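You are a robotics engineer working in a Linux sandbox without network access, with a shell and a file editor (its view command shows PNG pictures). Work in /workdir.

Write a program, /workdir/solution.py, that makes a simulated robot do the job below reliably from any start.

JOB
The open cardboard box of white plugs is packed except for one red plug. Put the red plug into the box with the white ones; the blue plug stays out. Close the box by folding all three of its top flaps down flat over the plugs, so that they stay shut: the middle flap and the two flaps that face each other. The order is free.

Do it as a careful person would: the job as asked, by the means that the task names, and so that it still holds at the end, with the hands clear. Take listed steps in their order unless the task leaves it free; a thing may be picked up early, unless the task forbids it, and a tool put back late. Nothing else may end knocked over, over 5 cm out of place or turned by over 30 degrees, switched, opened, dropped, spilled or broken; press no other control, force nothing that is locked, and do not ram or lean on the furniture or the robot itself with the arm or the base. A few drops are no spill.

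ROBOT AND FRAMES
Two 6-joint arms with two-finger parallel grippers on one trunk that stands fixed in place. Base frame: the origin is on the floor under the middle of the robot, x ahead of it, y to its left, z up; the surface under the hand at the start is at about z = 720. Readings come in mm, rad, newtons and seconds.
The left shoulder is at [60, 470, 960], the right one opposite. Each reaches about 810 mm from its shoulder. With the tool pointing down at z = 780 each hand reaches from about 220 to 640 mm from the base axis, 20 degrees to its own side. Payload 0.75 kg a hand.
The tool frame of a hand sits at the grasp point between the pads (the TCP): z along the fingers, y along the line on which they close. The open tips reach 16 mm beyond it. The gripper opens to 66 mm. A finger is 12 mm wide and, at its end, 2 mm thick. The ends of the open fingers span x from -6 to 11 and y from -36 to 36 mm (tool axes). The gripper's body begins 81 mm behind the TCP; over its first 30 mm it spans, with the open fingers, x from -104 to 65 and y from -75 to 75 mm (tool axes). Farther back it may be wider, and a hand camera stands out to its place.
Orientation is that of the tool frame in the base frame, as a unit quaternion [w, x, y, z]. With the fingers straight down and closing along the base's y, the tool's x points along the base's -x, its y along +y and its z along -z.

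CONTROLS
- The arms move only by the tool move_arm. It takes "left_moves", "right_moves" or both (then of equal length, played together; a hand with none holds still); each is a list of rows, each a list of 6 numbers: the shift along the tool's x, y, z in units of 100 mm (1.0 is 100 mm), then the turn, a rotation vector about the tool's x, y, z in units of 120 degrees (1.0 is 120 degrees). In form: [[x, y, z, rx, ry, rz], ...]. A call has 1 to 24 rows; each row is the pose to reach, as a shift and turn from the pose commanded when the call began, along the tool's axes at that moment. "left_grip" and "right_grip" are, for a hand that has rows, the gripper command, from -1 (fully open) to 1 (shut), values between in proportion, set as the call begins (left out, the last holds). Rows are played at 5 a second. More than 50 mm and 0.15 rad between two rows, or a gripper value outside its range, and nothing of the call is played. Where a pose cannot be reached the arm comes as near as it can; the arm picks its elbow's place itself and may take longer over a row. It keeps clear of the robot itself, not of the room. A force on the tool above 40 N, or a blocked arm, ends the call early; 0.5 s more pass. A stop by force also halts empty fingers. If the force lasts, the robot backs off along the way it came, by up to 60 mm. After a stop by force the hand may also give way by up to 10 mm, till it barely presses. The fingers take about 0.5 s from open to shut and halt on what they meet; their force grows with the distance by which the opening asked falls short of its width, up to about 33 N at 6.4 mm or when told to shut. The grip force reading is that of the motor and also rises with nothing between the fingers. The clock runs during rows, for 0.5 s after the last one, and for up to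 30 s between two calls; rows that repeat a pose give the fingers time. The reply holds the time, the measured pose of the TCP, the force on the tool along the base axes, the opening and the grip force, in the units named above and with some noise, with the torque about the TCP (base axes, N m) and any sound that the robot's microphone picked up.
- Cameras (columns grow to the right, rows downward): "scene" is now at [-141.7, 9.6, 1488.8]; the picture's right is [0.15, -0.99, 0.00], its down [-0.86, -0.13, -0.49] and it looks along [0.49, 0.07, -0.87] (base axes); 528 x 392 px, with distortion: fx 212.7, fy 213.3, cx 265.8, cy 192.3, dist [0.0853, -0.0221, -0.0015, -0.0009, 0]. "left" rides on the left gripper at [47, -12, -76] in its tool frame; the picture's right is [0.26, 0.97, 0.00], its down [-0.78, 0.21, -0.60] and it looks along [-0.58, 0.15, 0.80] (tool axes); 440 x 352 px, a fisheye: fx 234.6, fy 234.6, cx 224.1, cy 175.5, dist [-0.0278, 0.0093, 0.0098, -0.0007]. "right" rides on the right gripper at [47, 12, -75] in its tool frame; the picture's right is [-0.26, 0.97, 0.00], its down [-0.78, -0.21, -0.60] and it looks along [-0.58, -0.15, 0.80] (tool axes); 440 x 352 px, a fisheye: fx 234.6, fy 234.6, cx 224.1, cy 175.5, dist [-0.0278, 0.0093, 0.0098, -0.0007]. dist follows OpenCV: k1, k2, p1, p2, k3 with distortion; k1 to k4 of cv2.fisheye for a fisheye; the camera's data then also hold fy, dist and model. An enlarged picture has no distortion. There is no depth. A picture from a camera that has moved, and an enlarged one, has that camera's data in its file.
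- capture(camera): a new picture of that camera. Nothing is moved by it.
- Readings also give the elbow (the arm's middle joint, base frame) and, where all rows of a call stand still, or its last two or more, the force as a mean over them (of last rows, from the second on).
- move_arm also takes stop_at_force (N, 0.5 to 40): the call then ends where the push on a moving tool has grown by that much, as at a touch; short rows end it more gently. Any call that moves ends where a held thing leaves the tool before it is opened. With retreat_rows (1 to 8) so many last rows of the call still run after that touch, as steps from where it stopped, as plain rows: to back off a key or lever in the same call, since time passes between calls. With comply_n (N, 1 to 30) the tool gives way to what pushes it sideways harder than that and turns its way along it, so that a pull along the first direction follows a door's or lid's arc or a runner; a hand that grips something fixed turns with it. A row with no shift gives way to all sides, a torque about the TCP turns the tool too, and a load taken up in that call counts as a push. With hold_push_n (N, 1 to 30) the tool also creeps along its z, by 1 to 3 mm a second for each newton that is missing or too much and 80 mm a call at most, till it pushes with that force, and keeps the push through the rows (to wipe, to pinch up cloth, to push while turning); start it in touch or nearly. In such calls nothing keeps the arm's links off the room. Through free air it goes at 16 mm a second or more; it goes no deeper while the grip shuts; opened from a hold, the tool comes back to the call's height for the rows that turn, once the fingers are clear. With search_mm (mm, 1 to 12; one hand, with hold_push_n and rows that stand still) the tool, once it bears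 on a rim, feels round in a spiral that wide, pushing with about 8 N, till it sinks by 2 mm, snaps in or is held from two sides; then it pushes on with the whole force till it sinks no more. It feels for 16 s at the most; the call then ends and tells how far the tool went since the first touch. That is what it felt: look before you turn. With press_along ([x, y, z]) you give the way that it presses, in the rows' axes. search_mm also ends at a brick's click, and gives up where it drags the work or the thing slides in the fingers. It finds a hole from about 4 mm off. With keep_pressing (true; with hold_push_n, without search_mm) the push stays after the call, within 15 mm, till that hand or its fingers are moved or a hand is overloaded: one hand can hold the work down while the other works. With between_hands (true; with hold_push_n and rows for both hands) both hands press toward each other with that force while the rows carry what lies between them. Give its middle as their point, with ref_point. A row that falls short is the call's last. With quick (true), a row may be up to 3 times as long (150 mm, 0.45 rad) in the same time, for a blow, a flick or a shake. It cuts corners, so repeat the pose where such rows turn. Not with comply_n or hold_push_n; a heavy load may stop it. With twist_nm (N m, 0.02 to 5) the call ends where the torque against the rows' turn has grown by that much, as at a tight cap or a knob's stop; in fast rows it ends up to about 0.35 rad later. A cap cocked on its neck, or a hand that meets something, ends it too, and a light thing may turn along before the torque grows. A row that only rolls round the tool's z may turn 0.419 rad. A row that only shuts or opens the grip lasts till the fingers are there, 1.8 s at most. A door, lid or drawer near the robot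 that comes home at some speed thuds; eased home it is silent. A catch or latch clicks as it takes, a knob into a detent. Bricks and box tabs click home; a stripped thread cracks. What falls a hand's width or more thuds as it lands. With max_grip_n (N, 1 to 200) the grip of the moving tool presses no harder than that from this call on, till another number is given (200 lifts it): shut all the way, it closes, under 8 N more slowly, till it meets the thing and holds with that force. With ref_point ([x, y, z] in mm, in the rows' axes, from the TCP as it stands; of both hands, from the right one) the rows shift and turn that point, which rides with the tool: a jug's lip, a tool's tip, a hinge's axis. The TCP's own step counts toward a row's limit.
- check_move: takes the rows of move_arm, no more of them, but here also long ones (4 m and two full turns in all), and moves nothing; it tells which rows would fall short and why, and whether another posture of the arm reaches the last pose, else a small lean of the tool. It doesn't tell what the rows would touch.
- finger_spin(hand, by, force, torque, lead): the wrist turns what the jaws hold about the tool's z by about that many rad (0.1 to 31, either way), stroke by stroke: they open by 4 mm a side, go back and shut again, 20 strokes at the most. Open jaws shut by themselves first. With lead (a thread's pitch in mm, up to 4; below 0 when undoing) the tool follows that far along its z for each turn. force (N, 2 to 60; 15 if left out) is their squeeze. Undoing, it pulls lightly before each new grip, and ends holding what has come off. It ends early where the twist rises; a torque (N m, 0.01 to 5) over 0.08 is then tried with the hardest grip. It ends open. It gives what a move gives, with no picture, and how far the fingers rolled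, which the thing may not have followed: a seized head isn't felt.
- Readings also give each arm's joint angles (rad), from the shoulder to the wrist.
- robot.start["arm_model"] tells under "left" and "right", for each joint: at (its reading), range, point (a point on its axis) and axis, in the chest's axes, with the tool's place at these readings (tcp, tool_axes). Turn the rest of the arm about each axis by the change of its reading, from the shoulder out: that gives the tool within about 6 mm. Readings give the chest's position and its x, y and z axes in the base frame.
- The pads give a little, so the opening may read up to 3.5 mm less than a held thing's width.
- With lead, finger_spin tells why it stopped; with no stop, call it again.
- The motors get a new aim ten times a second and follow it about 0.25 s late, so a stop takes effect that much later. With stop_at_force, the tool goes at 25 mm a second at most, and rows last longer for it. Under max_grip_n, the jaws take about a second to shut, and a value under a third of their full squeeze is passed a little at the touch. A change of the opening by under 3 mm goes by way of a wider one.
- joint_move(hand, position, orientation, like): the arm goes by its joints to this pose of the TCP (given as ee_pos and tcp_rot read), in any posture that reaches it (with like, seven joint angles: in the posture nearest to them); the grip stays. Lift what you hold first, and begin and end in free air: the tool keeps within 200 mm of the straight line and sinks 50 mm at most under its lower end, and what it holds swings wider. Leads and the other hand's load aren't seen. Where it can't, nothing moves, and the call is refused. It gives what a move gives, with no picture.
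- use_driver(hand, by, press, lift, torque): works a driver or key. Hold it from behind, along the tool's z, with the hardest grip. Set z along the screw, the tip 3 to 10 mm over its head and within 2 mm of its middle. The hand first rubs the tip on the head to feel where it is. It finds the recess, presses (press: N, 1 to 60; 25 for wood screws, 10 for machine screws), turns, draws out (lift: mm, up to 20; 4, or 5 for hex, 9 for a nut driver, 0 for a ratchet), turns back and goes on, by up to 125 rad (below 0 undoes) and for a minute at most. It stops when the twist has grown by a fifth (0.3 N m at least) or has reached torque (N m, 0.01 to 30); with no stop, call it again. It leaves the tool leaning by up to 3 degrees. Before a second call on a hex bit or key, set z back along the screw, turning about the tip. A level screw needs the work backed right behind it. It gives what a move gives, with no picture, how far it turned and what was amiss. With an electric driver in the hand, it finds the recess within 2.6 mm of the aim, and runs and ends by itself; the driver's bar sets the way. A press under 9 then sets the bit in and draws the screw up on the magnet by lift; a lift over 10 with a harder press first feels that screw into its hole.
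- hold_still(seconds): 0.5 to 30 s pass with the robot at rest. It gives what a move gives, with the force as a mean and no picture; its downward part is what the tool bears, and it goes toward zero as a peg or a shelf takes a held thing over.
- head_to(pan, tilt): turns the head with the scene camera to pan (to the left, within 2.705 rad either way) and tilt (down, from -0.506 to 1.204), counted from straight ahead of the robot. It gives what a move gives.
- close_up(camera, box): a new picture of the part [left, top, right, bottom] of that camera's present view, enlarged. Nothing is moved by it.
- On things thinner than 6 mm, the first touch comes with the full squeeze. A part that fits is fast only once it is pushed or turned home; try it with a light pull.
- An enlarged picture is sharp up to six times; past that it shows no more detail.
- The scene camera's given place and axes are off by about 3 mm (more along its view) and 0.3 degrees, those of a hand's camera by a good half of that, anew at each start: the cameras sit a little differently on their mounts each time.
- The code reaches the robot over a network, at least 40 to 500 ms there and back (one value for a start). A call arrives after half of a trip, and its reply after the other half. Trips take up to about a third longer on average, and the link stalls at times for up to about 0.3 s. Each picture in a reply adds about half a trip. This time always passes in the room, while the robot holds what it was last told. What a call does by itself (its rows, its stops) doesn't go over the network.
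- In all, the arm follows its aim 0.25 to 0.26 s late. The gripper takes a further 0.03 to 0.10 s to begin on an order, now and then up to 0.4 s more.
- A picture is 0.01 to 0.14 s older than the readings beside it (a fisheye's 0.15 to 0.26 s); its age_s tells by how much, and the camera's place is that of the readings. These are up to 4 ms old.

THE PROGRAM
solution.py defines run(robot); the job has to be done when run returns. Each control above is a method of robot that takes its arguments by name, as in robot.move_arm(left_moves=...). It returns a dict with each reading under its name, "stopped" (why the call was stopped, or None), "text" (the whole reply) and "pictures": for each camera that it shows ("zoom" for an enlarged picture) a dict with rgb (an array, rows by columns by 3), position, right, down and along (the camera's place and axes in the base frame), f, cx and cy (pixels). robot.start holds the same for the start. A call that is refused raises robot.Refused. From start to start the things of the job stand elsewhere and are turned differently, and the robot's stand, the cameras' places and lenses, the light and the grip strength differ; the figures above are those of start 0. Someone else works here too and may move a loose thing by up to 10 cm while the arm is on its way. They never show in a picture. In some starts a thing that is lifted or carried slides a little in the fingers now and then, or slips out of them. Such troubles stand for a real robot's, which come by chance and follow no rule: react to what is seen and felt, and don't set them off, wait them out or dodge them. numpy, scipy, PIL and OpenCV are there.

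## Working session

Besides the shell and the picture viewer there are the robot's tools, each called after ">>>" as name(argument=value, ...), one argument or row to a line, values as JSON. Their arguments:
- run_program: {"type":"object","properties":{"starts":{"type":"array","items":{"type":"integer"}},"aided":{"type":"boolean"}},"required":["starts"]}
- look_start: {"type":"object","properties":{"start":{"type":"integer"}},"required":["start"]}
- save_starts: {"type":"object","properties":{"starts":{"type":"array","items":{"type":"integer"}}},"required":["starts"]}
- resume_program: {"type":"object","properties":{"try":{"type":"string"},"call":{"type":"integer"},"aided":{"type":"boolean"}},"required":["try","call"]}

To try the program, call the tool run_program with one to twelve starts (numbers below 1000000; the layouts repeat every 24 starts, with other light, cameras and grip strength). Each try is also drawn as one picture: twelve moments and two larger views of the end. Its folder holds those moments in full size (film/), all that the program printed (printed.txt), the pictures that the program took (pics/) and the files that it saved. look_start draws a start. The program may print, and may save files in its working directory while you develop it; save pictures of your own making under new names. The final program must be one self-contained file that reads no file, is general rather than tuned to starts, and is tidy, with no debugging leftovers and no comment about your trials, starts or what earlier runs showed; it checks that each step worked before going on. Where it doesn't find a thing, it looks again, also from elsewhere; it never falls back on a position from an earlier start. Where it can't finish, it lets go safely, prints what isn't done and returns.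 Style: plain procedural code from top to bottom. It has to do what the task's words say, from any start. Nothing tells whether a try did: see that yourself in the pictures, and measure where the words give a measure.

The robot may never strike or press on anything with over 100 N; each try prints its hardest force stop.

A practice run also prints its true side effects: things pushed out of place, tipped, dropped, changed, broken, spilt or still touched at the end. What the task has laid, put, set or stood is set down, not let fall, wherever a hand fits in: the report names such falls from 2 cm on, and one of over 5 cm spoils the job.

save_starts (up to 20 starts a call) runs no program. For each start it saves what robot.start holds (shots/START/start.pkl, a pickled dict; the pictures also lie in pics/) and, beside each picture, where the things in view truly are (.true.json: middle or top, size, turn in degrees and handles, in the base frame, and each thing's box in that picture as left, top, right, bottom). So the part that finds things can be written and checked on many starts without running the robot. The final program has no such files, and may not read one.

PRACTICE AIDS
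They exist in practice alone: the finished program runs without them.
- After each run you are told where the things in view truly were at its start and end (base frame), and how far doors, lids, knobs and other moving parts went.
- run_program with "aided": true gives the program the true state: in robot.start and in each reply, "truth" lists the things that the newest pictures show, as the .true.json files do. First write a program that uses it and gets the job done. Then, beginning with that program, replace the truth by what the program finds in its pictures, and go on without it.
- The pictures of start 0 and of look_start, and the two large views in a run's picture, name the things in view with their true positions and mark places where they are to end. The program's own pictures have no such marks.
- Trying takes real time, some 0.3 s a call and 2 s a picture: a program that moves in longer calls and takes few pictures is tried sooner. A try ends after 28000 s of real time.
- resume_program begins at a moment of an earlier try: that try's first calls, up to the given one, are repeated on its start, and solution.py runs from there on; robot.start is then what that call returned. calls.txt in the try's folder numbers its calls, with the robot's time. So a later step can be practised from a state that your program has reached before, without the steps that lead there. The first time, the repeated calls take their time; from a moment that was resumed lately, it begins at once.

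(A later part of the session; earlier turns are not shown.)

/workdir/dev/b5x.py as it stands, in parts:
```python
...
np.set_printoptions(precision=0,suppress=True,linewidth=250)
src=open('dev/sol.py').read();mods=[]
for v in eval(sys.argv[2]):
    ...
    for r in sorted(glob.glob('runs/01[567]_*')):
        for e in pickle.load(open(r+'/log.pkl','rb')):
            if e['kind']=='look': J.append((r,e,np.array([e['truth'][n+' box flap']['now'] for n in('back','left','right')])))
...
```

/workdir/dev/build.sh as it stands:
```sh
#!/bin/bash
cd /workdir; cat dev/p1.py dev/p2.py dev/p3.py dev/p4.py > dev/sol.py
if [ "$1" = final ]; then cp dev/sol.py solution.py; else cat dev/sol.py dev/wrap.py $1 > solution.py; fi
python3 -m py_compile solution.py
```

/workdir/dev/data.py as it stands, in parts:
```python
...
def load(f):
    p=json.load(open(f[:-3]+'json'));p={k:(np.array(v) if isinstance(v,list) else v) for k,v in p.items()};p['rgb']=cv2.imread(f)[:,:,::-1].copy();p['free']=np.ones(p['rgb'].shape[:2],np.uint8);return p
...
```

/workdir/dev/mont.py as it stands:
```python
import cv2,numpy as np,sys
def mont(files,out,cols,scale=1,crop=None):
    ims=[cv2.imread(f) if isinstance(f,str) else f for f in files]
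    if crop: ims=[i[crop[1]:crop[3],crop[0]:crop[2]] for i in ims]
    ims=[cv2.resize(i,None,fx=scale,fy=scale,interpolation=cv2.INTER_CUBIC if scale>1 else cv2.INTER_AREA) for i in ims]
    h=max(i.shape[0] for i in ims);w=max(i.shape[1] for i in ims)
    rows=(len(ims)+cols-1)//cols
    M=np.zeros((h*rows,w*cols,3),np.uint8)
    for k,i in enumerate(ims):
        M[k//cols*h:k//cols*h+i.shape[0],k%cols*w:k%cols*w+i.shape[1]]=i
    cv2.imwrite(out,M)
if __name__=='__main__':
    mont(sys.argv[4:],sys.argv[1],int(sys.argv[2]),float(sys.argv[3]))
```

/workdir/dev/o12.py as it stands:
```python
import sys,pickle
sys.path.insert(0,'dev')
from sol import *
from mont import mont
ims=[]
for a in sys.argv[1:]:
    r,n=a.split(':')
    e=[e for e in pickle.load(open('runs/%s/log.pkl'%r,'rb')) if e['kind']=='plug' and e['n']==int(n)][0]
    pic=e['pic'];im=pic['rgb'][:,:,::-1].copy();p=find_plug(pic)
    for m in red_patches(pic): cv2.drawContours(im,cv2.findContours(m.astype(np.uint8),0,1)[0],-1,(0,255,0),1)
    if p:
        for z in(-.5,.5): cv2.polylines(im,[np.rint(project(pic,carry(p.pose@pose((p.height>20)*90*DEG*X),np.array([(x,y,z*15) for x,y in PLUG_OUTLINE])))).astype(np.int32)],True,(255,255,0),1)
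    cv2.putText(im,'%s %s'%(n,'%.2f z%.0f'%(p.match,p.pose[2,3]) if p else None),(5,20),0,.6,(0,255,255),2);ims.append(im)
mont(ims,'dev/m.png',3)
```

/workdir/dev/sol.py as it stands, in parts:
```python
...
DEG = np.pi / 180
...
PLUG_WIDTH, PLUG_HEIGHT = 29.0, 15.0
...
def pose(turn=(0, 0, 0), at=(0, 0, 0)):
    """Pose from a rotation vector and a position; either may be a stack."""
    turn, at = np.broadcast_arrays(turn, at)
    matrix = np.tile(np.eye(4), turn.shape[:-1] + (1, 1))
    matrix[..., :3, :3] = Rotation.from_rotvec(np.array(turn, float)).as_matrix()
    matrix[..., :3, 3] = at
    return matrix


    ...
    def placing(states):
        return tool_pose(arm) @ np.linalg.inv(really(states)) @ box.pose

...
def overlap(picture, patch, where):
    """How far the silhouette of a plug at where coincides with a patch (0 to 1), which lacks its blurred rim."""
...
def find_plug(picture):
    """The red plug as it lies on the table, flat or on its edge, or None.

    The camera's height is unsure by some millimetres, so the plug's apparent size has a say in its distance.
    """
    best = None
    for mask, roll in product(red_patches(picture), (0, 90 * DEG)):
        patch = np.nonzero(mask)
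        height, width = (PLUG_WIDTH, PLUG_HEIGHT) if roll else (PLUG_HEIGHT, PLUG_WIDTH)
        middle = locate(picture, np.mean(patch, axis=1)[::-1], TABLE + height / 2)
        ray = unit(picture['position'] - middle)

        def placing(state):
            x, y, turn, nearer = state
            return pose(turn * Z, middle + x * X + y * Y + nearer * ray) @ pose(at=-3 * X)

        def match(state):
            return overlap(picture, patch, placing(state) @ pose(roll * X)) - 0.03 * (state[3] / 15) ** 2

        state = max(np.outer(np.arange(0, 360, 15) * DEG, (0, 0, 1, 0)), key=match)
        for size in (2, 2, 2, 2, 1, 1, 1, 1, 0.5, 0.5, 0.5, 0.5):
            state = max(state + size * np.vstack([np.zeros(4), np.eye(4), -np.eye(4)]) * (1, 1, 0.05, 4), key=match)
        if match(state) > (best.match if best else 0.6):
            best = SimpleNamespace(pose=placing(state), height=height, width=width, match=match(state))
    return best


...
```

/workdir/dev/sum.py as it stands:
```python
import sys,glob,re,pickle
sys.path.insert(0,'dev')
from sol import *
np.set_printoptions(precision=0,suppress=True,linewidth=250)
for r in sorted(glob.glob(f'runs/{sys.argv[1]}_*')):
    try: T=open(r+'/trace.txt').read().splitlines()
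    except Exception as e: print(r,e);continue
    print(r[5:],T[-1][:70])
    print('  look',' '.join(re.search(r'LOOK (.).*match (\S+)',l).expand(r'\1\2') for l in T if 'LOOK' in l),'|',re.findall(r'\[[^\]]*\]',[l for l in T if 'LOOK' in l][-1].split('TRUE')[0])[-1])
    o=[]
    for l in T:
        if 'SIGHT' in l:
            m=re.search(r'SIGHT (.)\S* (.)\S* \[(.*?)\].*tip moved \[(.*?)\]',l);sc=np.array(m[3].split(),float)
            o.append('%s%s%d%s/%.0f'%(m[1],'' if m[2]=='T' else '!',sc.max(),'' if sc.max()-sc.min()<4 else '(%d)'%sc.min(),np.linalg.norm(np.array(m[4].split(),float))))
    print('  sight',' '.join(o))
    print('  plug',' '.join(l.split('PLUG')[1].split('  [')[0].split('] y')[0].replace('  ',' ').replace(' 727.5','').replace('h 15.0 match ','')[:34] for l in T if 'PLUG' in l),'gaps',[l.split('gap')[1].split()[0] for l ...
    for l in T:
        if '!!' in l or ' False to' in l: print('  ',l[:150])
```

>>> run_program(
  starts=[20004,20003,20006,20009,6007,20000],
  aided=true,
)

```text
start 20004: the program ran to its end; ended at 308 s after 150 calls; force stops 0; side effects: none; picture: runs/023_start20004/film.png
truly, at the start (base frame, mm): red plug middle [510.0, -180.0, 727.0], turned -90.0 degrees; cardboard box middle [387.0, 66.0, 759.0], turned -76.0 degrees; back box flap middle [468.0, 86.0, 824.0], turned to 100.0 degrees (shut 0.0, open 100.0); left box flap middle [359.0, 170.0, 790.0], turned to 204.3 degrees (shut 0.0, open 204.0); right box flap middle [410.0, -38.0, 787.0], turned to 212.3 degrees (shut 0.0, open 212.0); white plug middle [369.0, -12.0, 766.0], turned 122.0 degrees; white plug middle [341.0, 10.0, 756.0], turned -146.0 degrees; white plug middle [375.0, 16.0, 756.0], turned 36.0 degrees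; white plug middle [360.0, 111.0, 760.0], turned 114.0 degrees; white plug middle [341.0, 1.0, 731.0], turned -164.0 degrees; white plug middle [407.0, 128.0, 746.0], turned -157.0 degrees; white plug middle [395.0, 32.0, 748.0], turned 118.0 degrees; white plug middle [332.0, 37.0, 746.0], turned 15.0 degrees; white plug middle [374.0, 8.0, 731.0], turned 19.0 degrees; white plug middle [320.0, 80.0, 761.0], turned -174.0 degrees; white plug middle [334.0, 111.0, 746.0], turned 149.0 degrees
truly, at the end (base frame, mm): red plug middle [393.0, 71.0, 763.0], turned -47.0 degrees; cardboard box middle [388.0, 65.0, 759.0], turned -76.0 degrees; back box flap middle [438.0, 77.0, 797.0], turned to -0.0 degrees (shut 0.0, open 100.0); left box flap middle [371.0, 125.0, 799.0], turned to -0.0 degrees (shut 0.0, open 204.0); right box flap middle [401.0, 3.0, 799.0], turned to -0.0 degrees (shut 0.0, open 212.0); pliers handle middle [497.0, 444.0, 810.0], turned to 0.0 degrees (shut 0.0, open 36.0); steel pliers middle [502.0, 432.0, 809.0], turned -90.0 degrees; blue plug middle [430.0, -250.0, 727.0], turned -90.0 degrees; white plug middle [361.0, 110.0, 760.0], turned 114.0 degrees; insulating tape roll middle [564.0, 471.0, 814.0], turned -70.0 degrees; white plug middle [409.0, 127.0, 746.0], turned -157.0 degrees; black screwdriver middle [516.0, 520.0, 814.0], turned 95.0 degrees; white plug middle [336.0, 111.0, 746.0], turned 149.0 degrees; glass cup middle [616.0, 439.0, 839.0], turned -90.0 degrees; white plug middle [363.0, 111.0, 731.0], turned 8.0 degrees; extension cord middle [382.0, 332.0, 673.0]
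truly, parts that move: back box flap turns from 0 (shut) to 100 (open) degrees: 100 at the start, -0 to 100 on the way, -0 at the end; left box flap turns from 0 (shut) to 204 (open) degrees: 204.3 at the start, -0 to 204.5 on the way, -0 at the end; right box flap turns from 0 (shut) to 212 (open) degrees: 212.3 at the start, -0 to 212.6 on the way, -0 at the end; pliers handle turns from 0 (shut) to 36 (open) degrees: 0 at the start, 0 to 0 on the way, 0 at the end
Done: the red plug is in the box and all three flaps lie flat.

start 20003: the program ran to its end; ended at 253 s after 127 calls; force stops 0; side effects: none; picture: runs/023_start20003/film.png
truly, at the start (base frame, mm): red plug middle [410.0, -180.0, 727.0], turned -90.0 degrees; cardboard box middle [280.0, 75.0, 759.0], turned -92.0 degrees; back box flap middle [364.0, 72.0, 824.0], turned to 100.0 degrees (shut 0.0, open 100.0); left box flap middle [281.0, 183.0, 790.0], turned to 204.3 degrees (shut 0.0, open 204.0); right box flap middle [274.0, -31.0, 787.0], turned to 212.3 degrees (shut 0.0, open 212.0); steel pliers middle [402.0, 432.0, 809.0], turned -90.0 degrees; glass cup middle [516.0, 439.0, 839.0], turned -90.0 degrees; pliers handle middle [397.0, 444.0, 810.0], turned to 0.0 degrees (shut 0.0, open 36.0); insulating tape roll middle [464.0, 471.0, 814.0], turned -70.0 degrees; white plug middle [241.0, 5.0, 766.0], turned 106.0 degrees; white plug middle [298.0, 8.0, 731.0], turned -92.0 degrees; black screwdriver middle [416.0, 520.0, 814.0], turned 95.0 degrees; white plug middle [255.0, 30.0, 756.0], turned 20.0 degrees; blue plug middle [330.0, -250.0, 727.0], turned -90.0 degrees; white plug middle [279.0, 40.0, 748.0], turned 102.0 degrees; white plug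 middle [220.0, 34.0, 756.0], turned -162.0 degrees
truly, at the end (base frame, mm): red plug middle [284.0, 65.0, 762.0], turned -48.0 degrees; cardboard box middle [281.0, 72.0, 759.0], turned -93.0 degrees; back box flap middle [332.0, 70.0, 797.0], turned to -0.0 degrees (shut 0.0, open 100.0); left box flap middle [281.0, 135.0, 799.0], turned to -0.0 degrees (shut 0.0, open 204.0); right box flap middle [276.0, 9.0, 799.0], turned to -0.0 degrees (shut 0.0, open 212.0); steel pliers middle [402.0, 432.0, 809.0], turned -90.0 degrees; pliers handle middle [397.0, 444.0, 810.0], turned to 0.0 degrees (shut 0.0, open 36.0); insulating tape roll middle [464.0, 471.0, 814.0], turned -70.0 degrees; glass cup middle [516.0, 439.0, 839.0], turned -90.0 degrees; blue plug middle [330.0, -250.0, 727.0], turned -90.0 degrees; black screwdriver middle [416.0, 520.0, 814.0], turned 95.0 degrees; white plug middle [267.0, 123.0, 760.0], turned 98.0 degrees; stripped cord end middle [470.0, 283.0, 727.0], turned 48.0 degrees; white plug middle [318.0, 125.0, 746.0], turned -173.0 degrees; plug cover middle [483.0, 270.0, 731.0], turned 48.0 degrees; white plug middle [243.0, 130.0, 746.0], turned 133.0 degrees
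truly, parts that move: back box flap turns from 0 (shut) to 100 (open) degrees: 100 at the start, -0 to 100 on the way, -0 at the end; left box flap turns from 0 (shut) to 204 (open) degrees: 204.3 at the start, -0 to 204.6 on the way, -0 at the end; right box flap turns from 0 (shut) to 212 (open) degrees: 212.3 at the start, -0 to 212.6 on the way, -0 at the end; pliers handle turns from 0 (shut) to 36 (open) degrees: 0 at the start, 0 to 0 on the way, 0 at the end
Done: the red plug is in the box and all three flaps lie flat.

start 20006: the program ran to its end; ended at 300 s after 139 calls; force stops 0; side effects: none; picture: runs/023_start20006/film.png
truly, at the start (base frame, mm): red plug middle [460.0, -180.0, 727.0], turned -90.0 degrees; cardboard box middle [359.0, 43.0, 759.0], turned -85.0 degrees; back box flap middle [443.0, 51.0, 824.0], turned to 100.0 degrees (shut 0.0, open 100.0); left box flap middle [347.0, 150.0, 790.0], turned to 204.3 degrees (shut 0.0, open 204.0); right box flap middle [366.0, -63.0, 787.0], turned to 212.3 degrees (shut 0.0, open 212.0); white plug middle [339.0, 91.0, 760.0], turned 105.0 degrees; white plug middle [389.0, 101.0, 746.0], turned -165.0 degrees; white plug middle [314.0, 96.0, 746.0], turned 141.0 degrees; white plug middle [353.0, 72.0, 744.0], turned -175.0 degrees; white plug middle [412.0, 98.0, 731.0], turned 7.0 degrees; white plug middle [295.0, 67.0, 761.0], turned 177.0 degrees; white plug middle [377.0, 98.0, 731.0], turned 180.0 degrees; white plug middle [329.0, -31.0, 766.0], turned 113.0 degrees; white plug middle [341.0, 92.0, 731.0], turned -1.0 degrees; white plug middle [382.0, 44.0, 746.0], turned 168.0 degrees; white plug middle [323.0, 40.0, 750.0], turned 0.0 degrees
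truly, at the end (base frame, mm): red plug middle [373.0, 43.0, 762.0], turned -41.0 degrees; cardboard box middle [360.0, 41.0, 759.0], turned -85.0 degrees; back box flap middle [411.0, 46.0, 797.0], turned to -0.0 degrees (shut 0.0, open 100.0); left box flap middle [352.0, 104.0, 799.0], turned to -0.0 degrees (shut 0.0, open 204.0); right box flap middle [363.0, -21.0, 799.0], turned to -0.0 degrees (shut 0.0, open 212.0); pliers handle middle [447.0, 444.0, 810.0], turned to 0.0 degrees (shut 0.0, open 36.0); steel pliers middle [452.0, 432.0, 809.0], turned -90.0 degrees; blue plug middle [380.0, -250.0, 727.0], turned -90.0 degrees; insulating tape roll middle [514.0, 471.0, 814.0], turned -70.0 degrees; glass cup middle [566.0, 439.0, 839.0], turned -90.0 degrees; black screwdriver middle [466.0, 520.0, 814.0], turned 95.0 degrees; white plug middle [341.0, 90.0, 760.0], turned 106.0 degrees; stripped cord end middle [520.0, 283.0, 727.0], turned 48.0 degrees; extension cord middle [332.0, 332.0, 673.0]; plug cover middle [533.0, 270.0, 731.0], turned 48.0 degrees; white plug middle [315.0, 94.0, 746.0], turned 141.0 degrees
truly, parts that move: back box flap turns from 0 (shut) to 100 (open) degrees: 100 at the start, -0 to 100 on the way, -0 at the end; left box flap turns from 0 (shut) to 204 (open) degrees: 204.3 at the start, -0 to 204.6 on the way, -0 at the end; right box flap turns from 0 (shut) to 212 (open) degrees: 212.3 at the start, -0 to 212.7 on the way, -0 at the end; pliers handle turns from 0 (shut) to 36 (open) degrees: 0 at the start, 0 to 0 on the way, 0 at the end
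Done: the red plug is in the box and all three flaps lie flat.

start 20009: the program ran to its end; ended at 237 s after 128 calls; force stops 0; side effects: none; picture: runs/023_start20009/film.png
truly, at the start (base frame, mm): red plug middle [460.0, -130.0, 727.0], turned -90.0 degrees; cardboard box middle [341.0, 68.0, 759.0], turned -107.0 degrees; back box flap middle [421.0, 43.0, 824.0], turned to 100.0 degrees (shut 0.0, open 100.0); left box flap middle [370.0, 172.0, 790.0], turned to 204.3 degrees (shut 0.0, open 204.0); right box flap middle [308.0, -33.0, 787.0], turned to 212.3 degrees (shut 0.0, open 212.0); white plug middle [285.0, 10.0, 766.0], turned 91.0 degrees; blue plug middle [380.0, -200.0, 727.0], turned -90.0 degrees; white plug middle [305.0, 31.0, 756.0], turned 5.0 degrees; white plug middle [342.0, -2.0, 731.0], turned -107.0 degrees; white plug middle [331.0, 35.0, 748.0], turned 87.0 degrees; white plug middle [272.0, 43.0, 756.0], turned -177.0 degrees; white plug middle [300.0, 25.0, 731.0], turned -12.0 degrees; white plug middle [362.0, 60.0, 746.0], turned 145.0 degrees; white plug middle [341.0, 120.0, 760.0], turned 83.0 degrees; white plug middle [268.0, 36.0, 731.0], turned 165.0 degrees; white plug middle [290.0, 114.0, 761.0], turned 155.0 degrees
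truly, at the end (base frame, mm): red plug middle [355.0, 75.0, 762.0], turned -65.0 degrees; cardboard box middle [342.0, 70.0, 759.0], turned -107.0 degrees; back box flap middle [391.0, 56.0, 797.0], turned to -0.0 degrees (shut 0.0, open 100.0); left box flap middle [358.0, 131.0, 799.0], turned to -0.0 degrees (shut 0.0, open 204.0); right box flap middle [322.0, 11.0, 799.0], turned to -0.0 degrees (shut 0.0, open 212.0); steel pliers middle [452.0, 482.0, 809.0], turned -90.0 degrees; pliers handle middle [447.0, 494.0, 810.0], turned to 0.0 degrees (shut 0.0, open 36.0); blue plug middle [380.0, -200.0, 727.0], turned -90.0 degrees; white plug middle [342.0, 123.0, 760.0], turned 85.0 degrees; white plug middle [320.0, 136.0, 746.0], turned 119.0 degrees; white plug middle [292.0, 117.0, 761.0], turned 154.0 degrees; insulating tape roll middle [514.0, 521.0, 814.0], turned -70.0 degrees; glass cup middle [566.0, 489.0, 839.0], turned -90.0 degrees; white plug middle [308.0, 136.0, 731.0], turned 169.0 degrees; white plug middle [344.0, 123.0, 731.0], turned -21.0 degrees; white plug middle [392.0, 113.0, 746.0], turned 173.0 degrees
truly, parts that move: back box flap turns from 0 (shut) to 100 (open) degrees: 100 at the start, -0 to 100 on the way, -0 at the end; left box flap turns from 0 (shut) to 204 (open) degrees: 204.3 at the start, -0 to 204.6 on the way, -0 at the end; right box flap turns from 0 (shut) to 212 (open) degrees: 212.3 at the start, -0 to 212.6 on the way, -0 at the end; pliers handle turns from 0 (shut) to 36 (open) degrees: 0 at the start, 0 to 0 on the way, 0 at the end
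Done: the red plug is in the box and all three flaps lie flat.

start 6007: the program ran to its end; ended at 231 s after 133 calls; force stops 0; side effects: none; picture: runs/023_start6007/film.png
truly, at the start (base frame, mm): red plug middle [410.0, -130.0, 727.0], turned -90.0 degrees; cardboard box middle [283.0, 87.0, 759.0], turned -91.0 degrees; back box flap middle [367.0, 86.0, 824.0], turned to 100.0 degrees (shut 0.0, open 100.0); left box flap middle [282.0, 195.0, 790.0], turned to 204.3 degrees (shut 0.0, open 204.0); right box flap middle [279.0, -19.0, 787.0], turned to 212.3 degrees (shut 0.0, open 212.0); white plug middle [246.0, 16.0, 766.0], turned 108.0 degrees; white plug middle [259.0, 42.0, 756.0], turned 22.0 degrees; white plug middle [283.0, 52.0, 748.0], turned 103.0 degrees; white plug middle [303.0, 20.0, 731.0], turned -91.0 degrees; white plug middle [306.0, 86.0, 746.0], turned 162.0 degrees; white plug middle [224.0, 44.0, 756.0], turned -161.0 degrees; white plug middle [268.0, 137.0, 760.0], turned 99.0 degrees; white plug middle [318.0, 141.0, 746.0], turned -171.0 degrees; white plug middle [339.0, 90.0, 731.0], turned -177.0 degrees; white plug middle [256.0, 34.0, 731.0], turned 4.0 degrees; white plug middle [305.0, 75.0, 731.0], turned -3.0 degrees
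truly, at the end (base frame, mm): red plug middle [290.0, 91.0, 763.0], turned -46.0 degrees; cardboard box middle [283.0, 87.0, 759.0], turned -91.0 degrees; back box flap middle [334.0, 86.0, 797.0], turned to -0.0 degrees (shut 0.0, open 100.0); left box flap middle [282.0, 149.0, 799.0], turned to -0.0 degrees (shut 0.0, open 204.0); right box flap middle [280.0, 24.0, 799.0], turned to -0.0 degrees (shut 0.0, open 212.0); steel pliers middle [402.0, 482.0, 809.0], turned -90.0 degrees; pliers handle middle [397.0, 494.0, 810.0], turned to 0.0 degrees (shut 0.0, open 36.0); blue plug middle [330.0, -200.0, 727.0], turned -90.0 degrees; white plug middle [268.0, 137.0, 760.0], turned 100.0 degrees; white plug middle [319.0, 141.0, 746.0], turned -172.0 degrees; glass cup middle [516.0, 489.0, 839.0], turned -90.0 degrees; insulating tape roll middle [464.0, 521.0, 814.0], turned -70.0 degrees; white plug middle [244.0, 144.0, 746.0], turned 135.0 degrees; stripped cord end middle [470.0, 333.0, 727.0], turned 48.0 degrees; plug cover middle [483.0, 320.0, 731.0], turned 48.0 degrees; white plug middle [341.0, 136.0, 731.0], turned 1.0 degrees
truly, parts that move: back box flap turns from 0 (shut) to 100 (open) degrees: 100 at the start, -0 to 100 on the way, -0 at the end; left box flap turns from 0 (shut) to 204 (open) degrees: 204.3 at the start, -0 to 204.5 on the way, -0 at the end; right box flap turns from 0 (shut) to 212 (open) degrees: 212.3 at the start, -0 to 212.5 on the way, -0 at the end; pliers handle turns from 0 (shut) to 36 (open) degrees: 0 at the start, 0 to 0 on the way, 0 at the end
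Done: the red plug is in the box and all three flaps lie flat.

start 20000: the program ran to its end; ended at 235 s after 127 calls; force stops 0; side effects: none; picture: runs/023_start20000/film.png
truly, at the start (base frame, mm): red plug middle [460.0, -180.0, 727.0], turned -90.0 degrees; cardboard box middle [370.0, 78.0, 759.0], turned -91.0 degrees; back box flap middle [454.0, 77.0, 824.0], turned to 100.0 degrees (shut 0.0, open 100.0); left box flap middle [369.0, 186.0, 790.0], turned to 204.3 degrees (shut 0.0, open 204.0); right box flap middle [366.0, -28.0, 787.0], turned to 212.3 degrees (shut 0.0, open 212.0); white plug middle [355.0, 128.0, 760.0], turned 99.0 degrees; white plug middle [309.0, 108.0, 761.0], turned 171.0 degrees; white plug middle [406.0, 132.0, 746.0], turned -172.0 degrees; white plug middle [331.0, 135.0, 746.0], turned 134.0 degrees; white plug middle [367.0, 107.0, 744.0], turned 179.0 degrees; white plug middle [334.0, 79.0, 750.0], turned -7.0 degrees; white plug middle [357.0, 128.0, 731.0], turned -7.0 degrees; white plug middle [332.0, 7.0, 766.0], turned 107.0 degrees; white plug middle [394.0, 131.0, 731.0], turned 174.0 degrees; white plug middle [393.0, 77.0, 746.0], turned 161.0 degrees; white plug middle [428.0, 127.0, 731.0], turned 1.0 degrees
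truly, at the end (base frame, mm): red plug middle [379.0, 85.0, 763.0], turned -49.0 degrees; cardboard box middle [370.0, 78.0, 759.0], turned -91.0 degrees; back box flap middle [421.0, 77.0, 797.0], turned to -0.0 degrees (shut 0.0, open 100.0); left box flap middle [369.0, 141.0, 799.0], turned to -0.0 degrees (shut 0.0, open 204.0); right box flap middle [367.0, 15.0, 799.0], turned to -0.0 degrees (shut 0.0, open 212.0); pliers handle middle [447.0, 444.0, 810.0], turned to 0.0 degrees (shut 0.0, open 36.0); steel pliers middle [452.0, 432.0, 809.0], turned -90.0 degrees; blue plug middle [380.0, -250.0, 727.0], turned -90.0 degrees; insulating tape roll middle [514.0, 471.0, 814.0], turned -70.0 degrees; white plug middle [356.0, 128.0, 760.0], turned 100.0 degrees; glass cup middle [566.0, 439.0, 839.0], turned -90.0 degrees; white plug middle [331.0, 135.0, 746.0], turned 134.0 degrees; black screwdriver middle [466.0, 520.0, 814.0], turned 95.0 degrees; white plug middle [309.0, 109.0, 761.0], turned 170.0 degrees; white plug middle [357.0, 131.0, 731.0], turned -4.0 degrees; white plug middle [407.0, 132.0, 746.0], turned -172.0 degrees
truly, parts that move: back box flap turns from 0 (shut) to 100 (open) degrees: 100 at the start, -0 to 100 on the way, -0 at the end; left box flap turns from 0 (shut) to 204 (open) degrees: 204.3 at the start, -0 to 204.5 on the way, -0 at the end; right box flap turns from 0 (shut) to 212 (open) degrees: 212.3 at the start, -0 to 212.6 on the way, -0 at the end; pliers handle turns from 0 (shut) to 36 (open) degrees: 0 at the start, 0 to 0 on the way, 0 at the end
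Done: the red plug is in the box and all three flaps lie flat.
```

```bash
cd /workdir && python3 dev/sum.py 023 | cut -c1-330; grep -h -c INJECT runs/023_*/trace.txt
```

```text
023_start20000 Done: the red plug is in the box and all three flaps lie flat.
  look T0.73 T0.71 T0.72 T0.73 T0.73 T0.70 T0.71 T0.67 T0.69 T0.63 | [0. 0. 0.]
  sight r!66/0 r55/14 r!16/0 r62/17 l61/5 l!17/0 l61/4 l58/8 l50/3 l!39(28)/0 l62/5 l59/2 l60(54)/6 r!58/0 r63/6 r65/1 r67/3
  plug  [ 459.7 -182.7 724.4] 0 0.87  [ 459.7 -182.7 724.4] 0 0.87  [ 445.5 -209.8 723.1] -6 0.83  [ 465.6 -200.4 721.5] -6 0.86  [ 462. -199.6 724.3] 0 0.90 gaps ['27.0']
023_start20003 Done: the red plug is in the box and all three flaps lie flat.
  look T0.62 T0.62 T0.61 T0.62 T0.60 T0.59 T0.55 T0.55 T0.51 | [0. 0. 0.]
  sight r!52/0 r58/11 r!18(4)/0 r67/5 l65(61)/6 l!31/0 l60/4 l57/16 l54/3 l69/5 l36/11 l40(33)/3 r!33(29)/0 r68/13 r70/3 r66/2
  plug  [ 421.2 -180.  721.1] 0 0.85  [ 420.1 -179.6 722.7] 0 0.86  [ 429.7 -180.3 733. ] -165 h 29.0  [ 421.1 -179.6 730.8] 0 0.90 gaps ['26.8']
023_start20004 Done: the red plug is in the box and all three flaps lie flat.
  look T0.73 T0.74 T0.74 T0.74 T0.71 T0.72 T0.66 T0.66 T0.67 | [0. 0. 0.]
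  sight r!65/0 r53/16 r36/26 r69/9 r71/2 l55/19 l49/10 l48/5 l!62(41)/0 l64/6 l57/3 l58/2 r!60/0 r61/15 r63/2 r62/2
  plug  [ 506.9 -175.2] -1 0.88  [ 508.2 -175.6 726. ] -1 0.88  [ 520.4 -166.8] 0 0.89  [ 510.3 -168.7] 1 0.90  [ 497.5 -195.1] 0 0.87  [ 514.6 -193.2 724.9] 3 0.86  [ 504.2 -193.3 725.9] 0 0.90 gaps ['27.0', '27.0']
   [34 t65]    move right False to [410.5 112.  827.9] miss [-59.5 -64.  103.3] [ 3.7 -2.9  0.9] F [-9.5, -16.8, -1.6] gap 26.7 
023_start20006 Done: the red plug is in the box and all three flaps lie flat.
  look T0.73 T0.73 T0.73 T0.74 T0.74 T0.70 T0.69 T0.64 T0.68 T0.59 | [0. 0. 1.]
  sight r!28/0 r54/13 r!24(8)/0 r60/1 l54/7 l!23(17)/0 l59/4 l51/11 l50/3 l57/7 l!37/0 l62/7 l53/1 l57/3 r73/15 r!25/0 r68/13 r68/1 r60/2
  plug  [ 466.4 -176. ] 0 0.87  [ 467.8 -175.7 724.4] 0 0.87  [ 479.3 -171. ] 0 0.85  [ 473.1 -172.8] -1 0.91 gaps ['26.9']
023_start20009 Done: the red plug is in the box and all three flaps lie flat.
  look T0.69 T0.69 T0.68 T0.69 T0.69 T0.66 T0.66 T0.65 T0.64 T0.56 | [0. 0. 1.]
  sight r!43(37)/0 r63/10 r!22/0 r52/2 r!55/0 r64(57)/10 r60/2 r!18/0 l!23/0 l53/7 l55/2 l63/2 r67/11 r!39/0 r69/12 r62/1 r68/2
  plug  [ 467.1 -133.8] 0 0.87  [ 468.2 -134.1 725.9] 0 0.87  [ 468. -128.1 730.9] 0 0.88  [ 467.3 -128.8] -1 0.91 gaps ['27.3']
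023_start6007 Done: the red plug is in the box and all three flaps lie flat.
  look T0.62 T0.63 T0.63 T0.63 T0.64 T0.60 T0.59 T0.57 T0.56 T0.51 | [0. 0. 0.]
  sight r!46/0 r64/7 r!20(7)/0 r74/4 l!46/0 l60/27 l62/12 l51/3 l!37/0 l64/27 l62/3 l61/4 r!53(47)/0 r67/7 r70/1 r71/2
  plug  [ 415.7 -128.1 725.9] 3 0.87  [ 415.7 -128.1 725.9] 3 0.87  [ 421.8 -118.6 723.2] -4 0.81  [ 417.7 -122.8 720.8] 1 0.90 gaps ['27.0']
9
9
9
9
9
9
```

```bash
cd /workdir && cat > dev/b9.py <<'E'
import sys,pickle,glob,types
sys.path.insert(0,'dev')
src=open('dev/sol.py').read()
def mod(a,b):
    assert a in src; m=types.ModuleType('m');exec(src.replace(a,b),m.__dict__);return m
A=mod('(0, 90 * DEG)):','(0,)):');B=mod('(0, 90 * DEG)):','(90 * DEG,)):')
import numpy as np
D={}
for r in sorted(glob.glob('runs/01[34567]_*')+glob.glob('runs/023_*')):
    for e in pickle.load(open(r+'/log.pkl','rb')):
        if e['kind']=='plug' and e['plug'] is not None:
            p=e['pic'];a,b=A.find_plug(p),B.find_plug(p)
            d=np.linalg.norm(p['position']-e['plug'].pose[:3,3]);k='head' if d>600 else 'far' if d>240 else 'mid' if d>170 else 'near'
            t=e['truth'].get('red plug',{}).get('tilt')
            D.setdefault(k,[]).append(((a.match if a else .6)-(b.match if b else .6),a.match if a else 0,r[5:],e['n'],t))
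for k,v in D.items(): print(k,len(v),np.percentile([x[0] for x in v],[0,5,25,50,100]).round(3),'flat match',np.percentile([x[1] for x in v],[0,5,50]).round(2),[x[2:] for x in sorted(v)[:2]])
E
OMP_NUM_THREADS=1 python3 dev/b9.py
```

```text
head 73 [0.015 0.037 0.072 0.096 0.2  ] flat match [0.83 0.84 0.87] [('016_start20007', 7, 90), ('015_start20007', 7, 90)]
mid 44 [0.173 0.175 0.2   0.219 0.254] flat match [0.77 0.83 0.9 ] [('016_start20002', 20, 90), ('014_start20000', 12, None)]
near 72 [0.028 0.152 0.172 0.195 0.253] flat match [0.72 0.87 0.9 ] [('016_start20002', 16, 90), ('017_start20008', 44, 90)]
far 26 [-0.027  0.015  0.08   0.116  0.289] flat match [0.72 0.81 0.87] [('023_start20003', 18, 90), ('017_start20004', 41, 90)]
```

```bash
cd /workdir && python3 dev/o12.py 023_start20003:18 017_start20004:41 016_start20002:16 017_start20010:12 023_start6007:18 023_start20000:18 2>&1 | tail -1; grep -h PLUG runs/017_start20010/trace.txt runs/023_start6007/trace.txt runs/023_start20000/trace.txt | cut -c1-14 | tr '\n' ' '
```

```text
IndexError: list index out of range
[7 t5] PLUG [  [13 t19] PLUG  [15 t22] PLUG  [17 t24] PLUG  [35 t48] PLUG  [40 t59] PLUG  [42 t63] PLUG  [44 t67] PLUG  [7 t5] PLUG [  [13 t19] PLUG  [18 t32] PLUG  [20 t35] PLUG  [7 t5] PLUG [  [13 t20] PLUG  [18 t32] PLUG  [20 t36] PLUG  [22 t38] PLUG  
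```

```bash
cd /workdir && python3 dev/o12.py 023_start20003:18 017_start20004:41 016_start20002:16 017_start20010:13 023_start6007:18 023_start20000:18
```

```text
(no output)
```

View /workdir/dev/m.png

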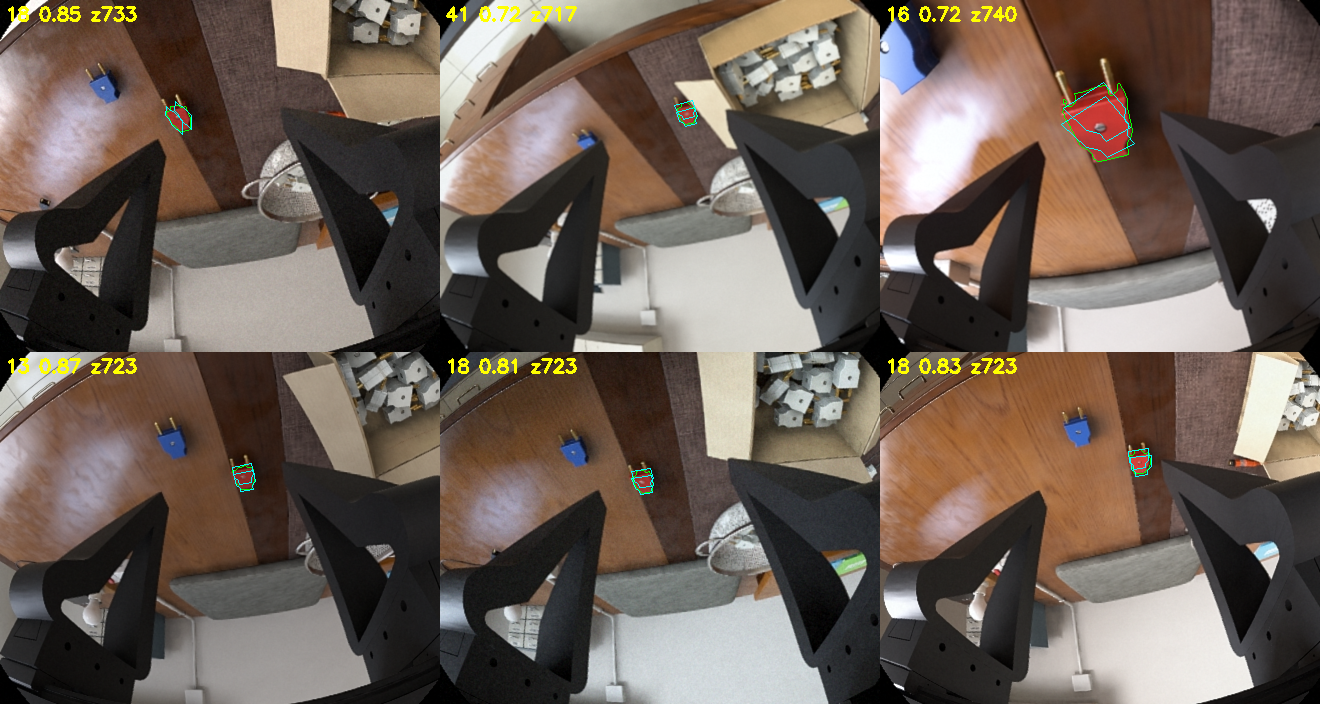

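```bash
cd /workdir && python3 - <<'E'
import sys; sys.path.insert(0,'dev'); from ed import *
sub('p3','''    """The red plug as it lies on the table, flat or on its edge, or None.
''','''    """The red plug as it lies on the table, flat or (less likely) on its edge, or None.
''')
sub('p3','''            return overlap(picture, patch, placing(state) @ pose(roll * X)) - 0.03 * (state[3] / 15) ** 2
''','''            return overlap(picture, patch, placing(state) @ pose(roll * X)) - 0.03 * ((state[3] / 15) ** 2 + roll)
''')
E
dev/build.sh; awk 'length>120{print FILENAME": "FNR}' dev/p?.py; python3 -m pyflakes dev/sol.py 2>&1 | head; grep -n 'width' dev/sol.py | head -20; wc -l dev/sol.py
```

```text
python3.13: No module named pyflakes
233:def set_opening(robot, arm, width):
236:        if play(robot, arm, np.array([arm.aim] * 2), **{arm.side + '_grip': 1 - 2 * width / OPENING}):
314:    height, width = view['rgb'].shape[:2]
315:    half = radius * view['f'] / np.linalg.norm(point - view['position']) * np.array([1, height / width])
316:    middle = np.clip(project(view, point), half, (width, height) - half)
637:        height, width = (PLUG_WIDTH, PLUG_HEIGHT) if roll else (PLUG_HEIGHT, PLUG_WIDTH)
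652:            best = SimpleNamespace(pose=placing(state), height=height, width=width, match=match(state))
882 dev/sol.py
```

```bash
cd /workdir && python3 - <<'E'
import sys; sys.path.insert(0,'dev'); from ed import *
sub('p3','''        height, width = (PLUG_WIDTH, PLUG_HEIGHT) if roll else (PLUG_HEIGHT, PLUG_WIDTH)
''','''        height = PLUG_WIDTH if roll else PLUG_HEIGHT
''')
sub('p3','height=height, width=width, match','height=height, match')
E
dev/build.sh; python3 - <<'E'
import ast,collections
t=ast.parse(open('/workdir/dev/sol.py').read())
loads=collections.Counter(n.id for n in ast.walk(t) if isinstance(n,ast.Name) and isinstance(n.ctx,ast.Load))
top=[n.name for n in t.body if isinstance(n,ast.FunctionDef)]+[x.id for n in t.body if isinstance(n,ast.Assign) for x in ast.walk(n.targets[0]) if isinstance(x,ast.Name)]
print('unused top',[n for n in top if not loads[n]])
for f in t.body:
    if isinstance(f,ast.FunctionDef):
        L={n.id for n in ast.walk(f) if isinstance(n,ast.Name) and isinstance(n.ctx,ast.Load)}
        S={n.id for n in ast.walk(f) if isinstance(n,ast.Name) and isinstance(n.ctx,ast.Store)}|{a.arg for a in ast.walk(f) if isinstance(a,ast.arg)}
        if S-L-{'_'}: print(f.name,S-L-{'_'})
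E
```

```text
unused top ['run']
```

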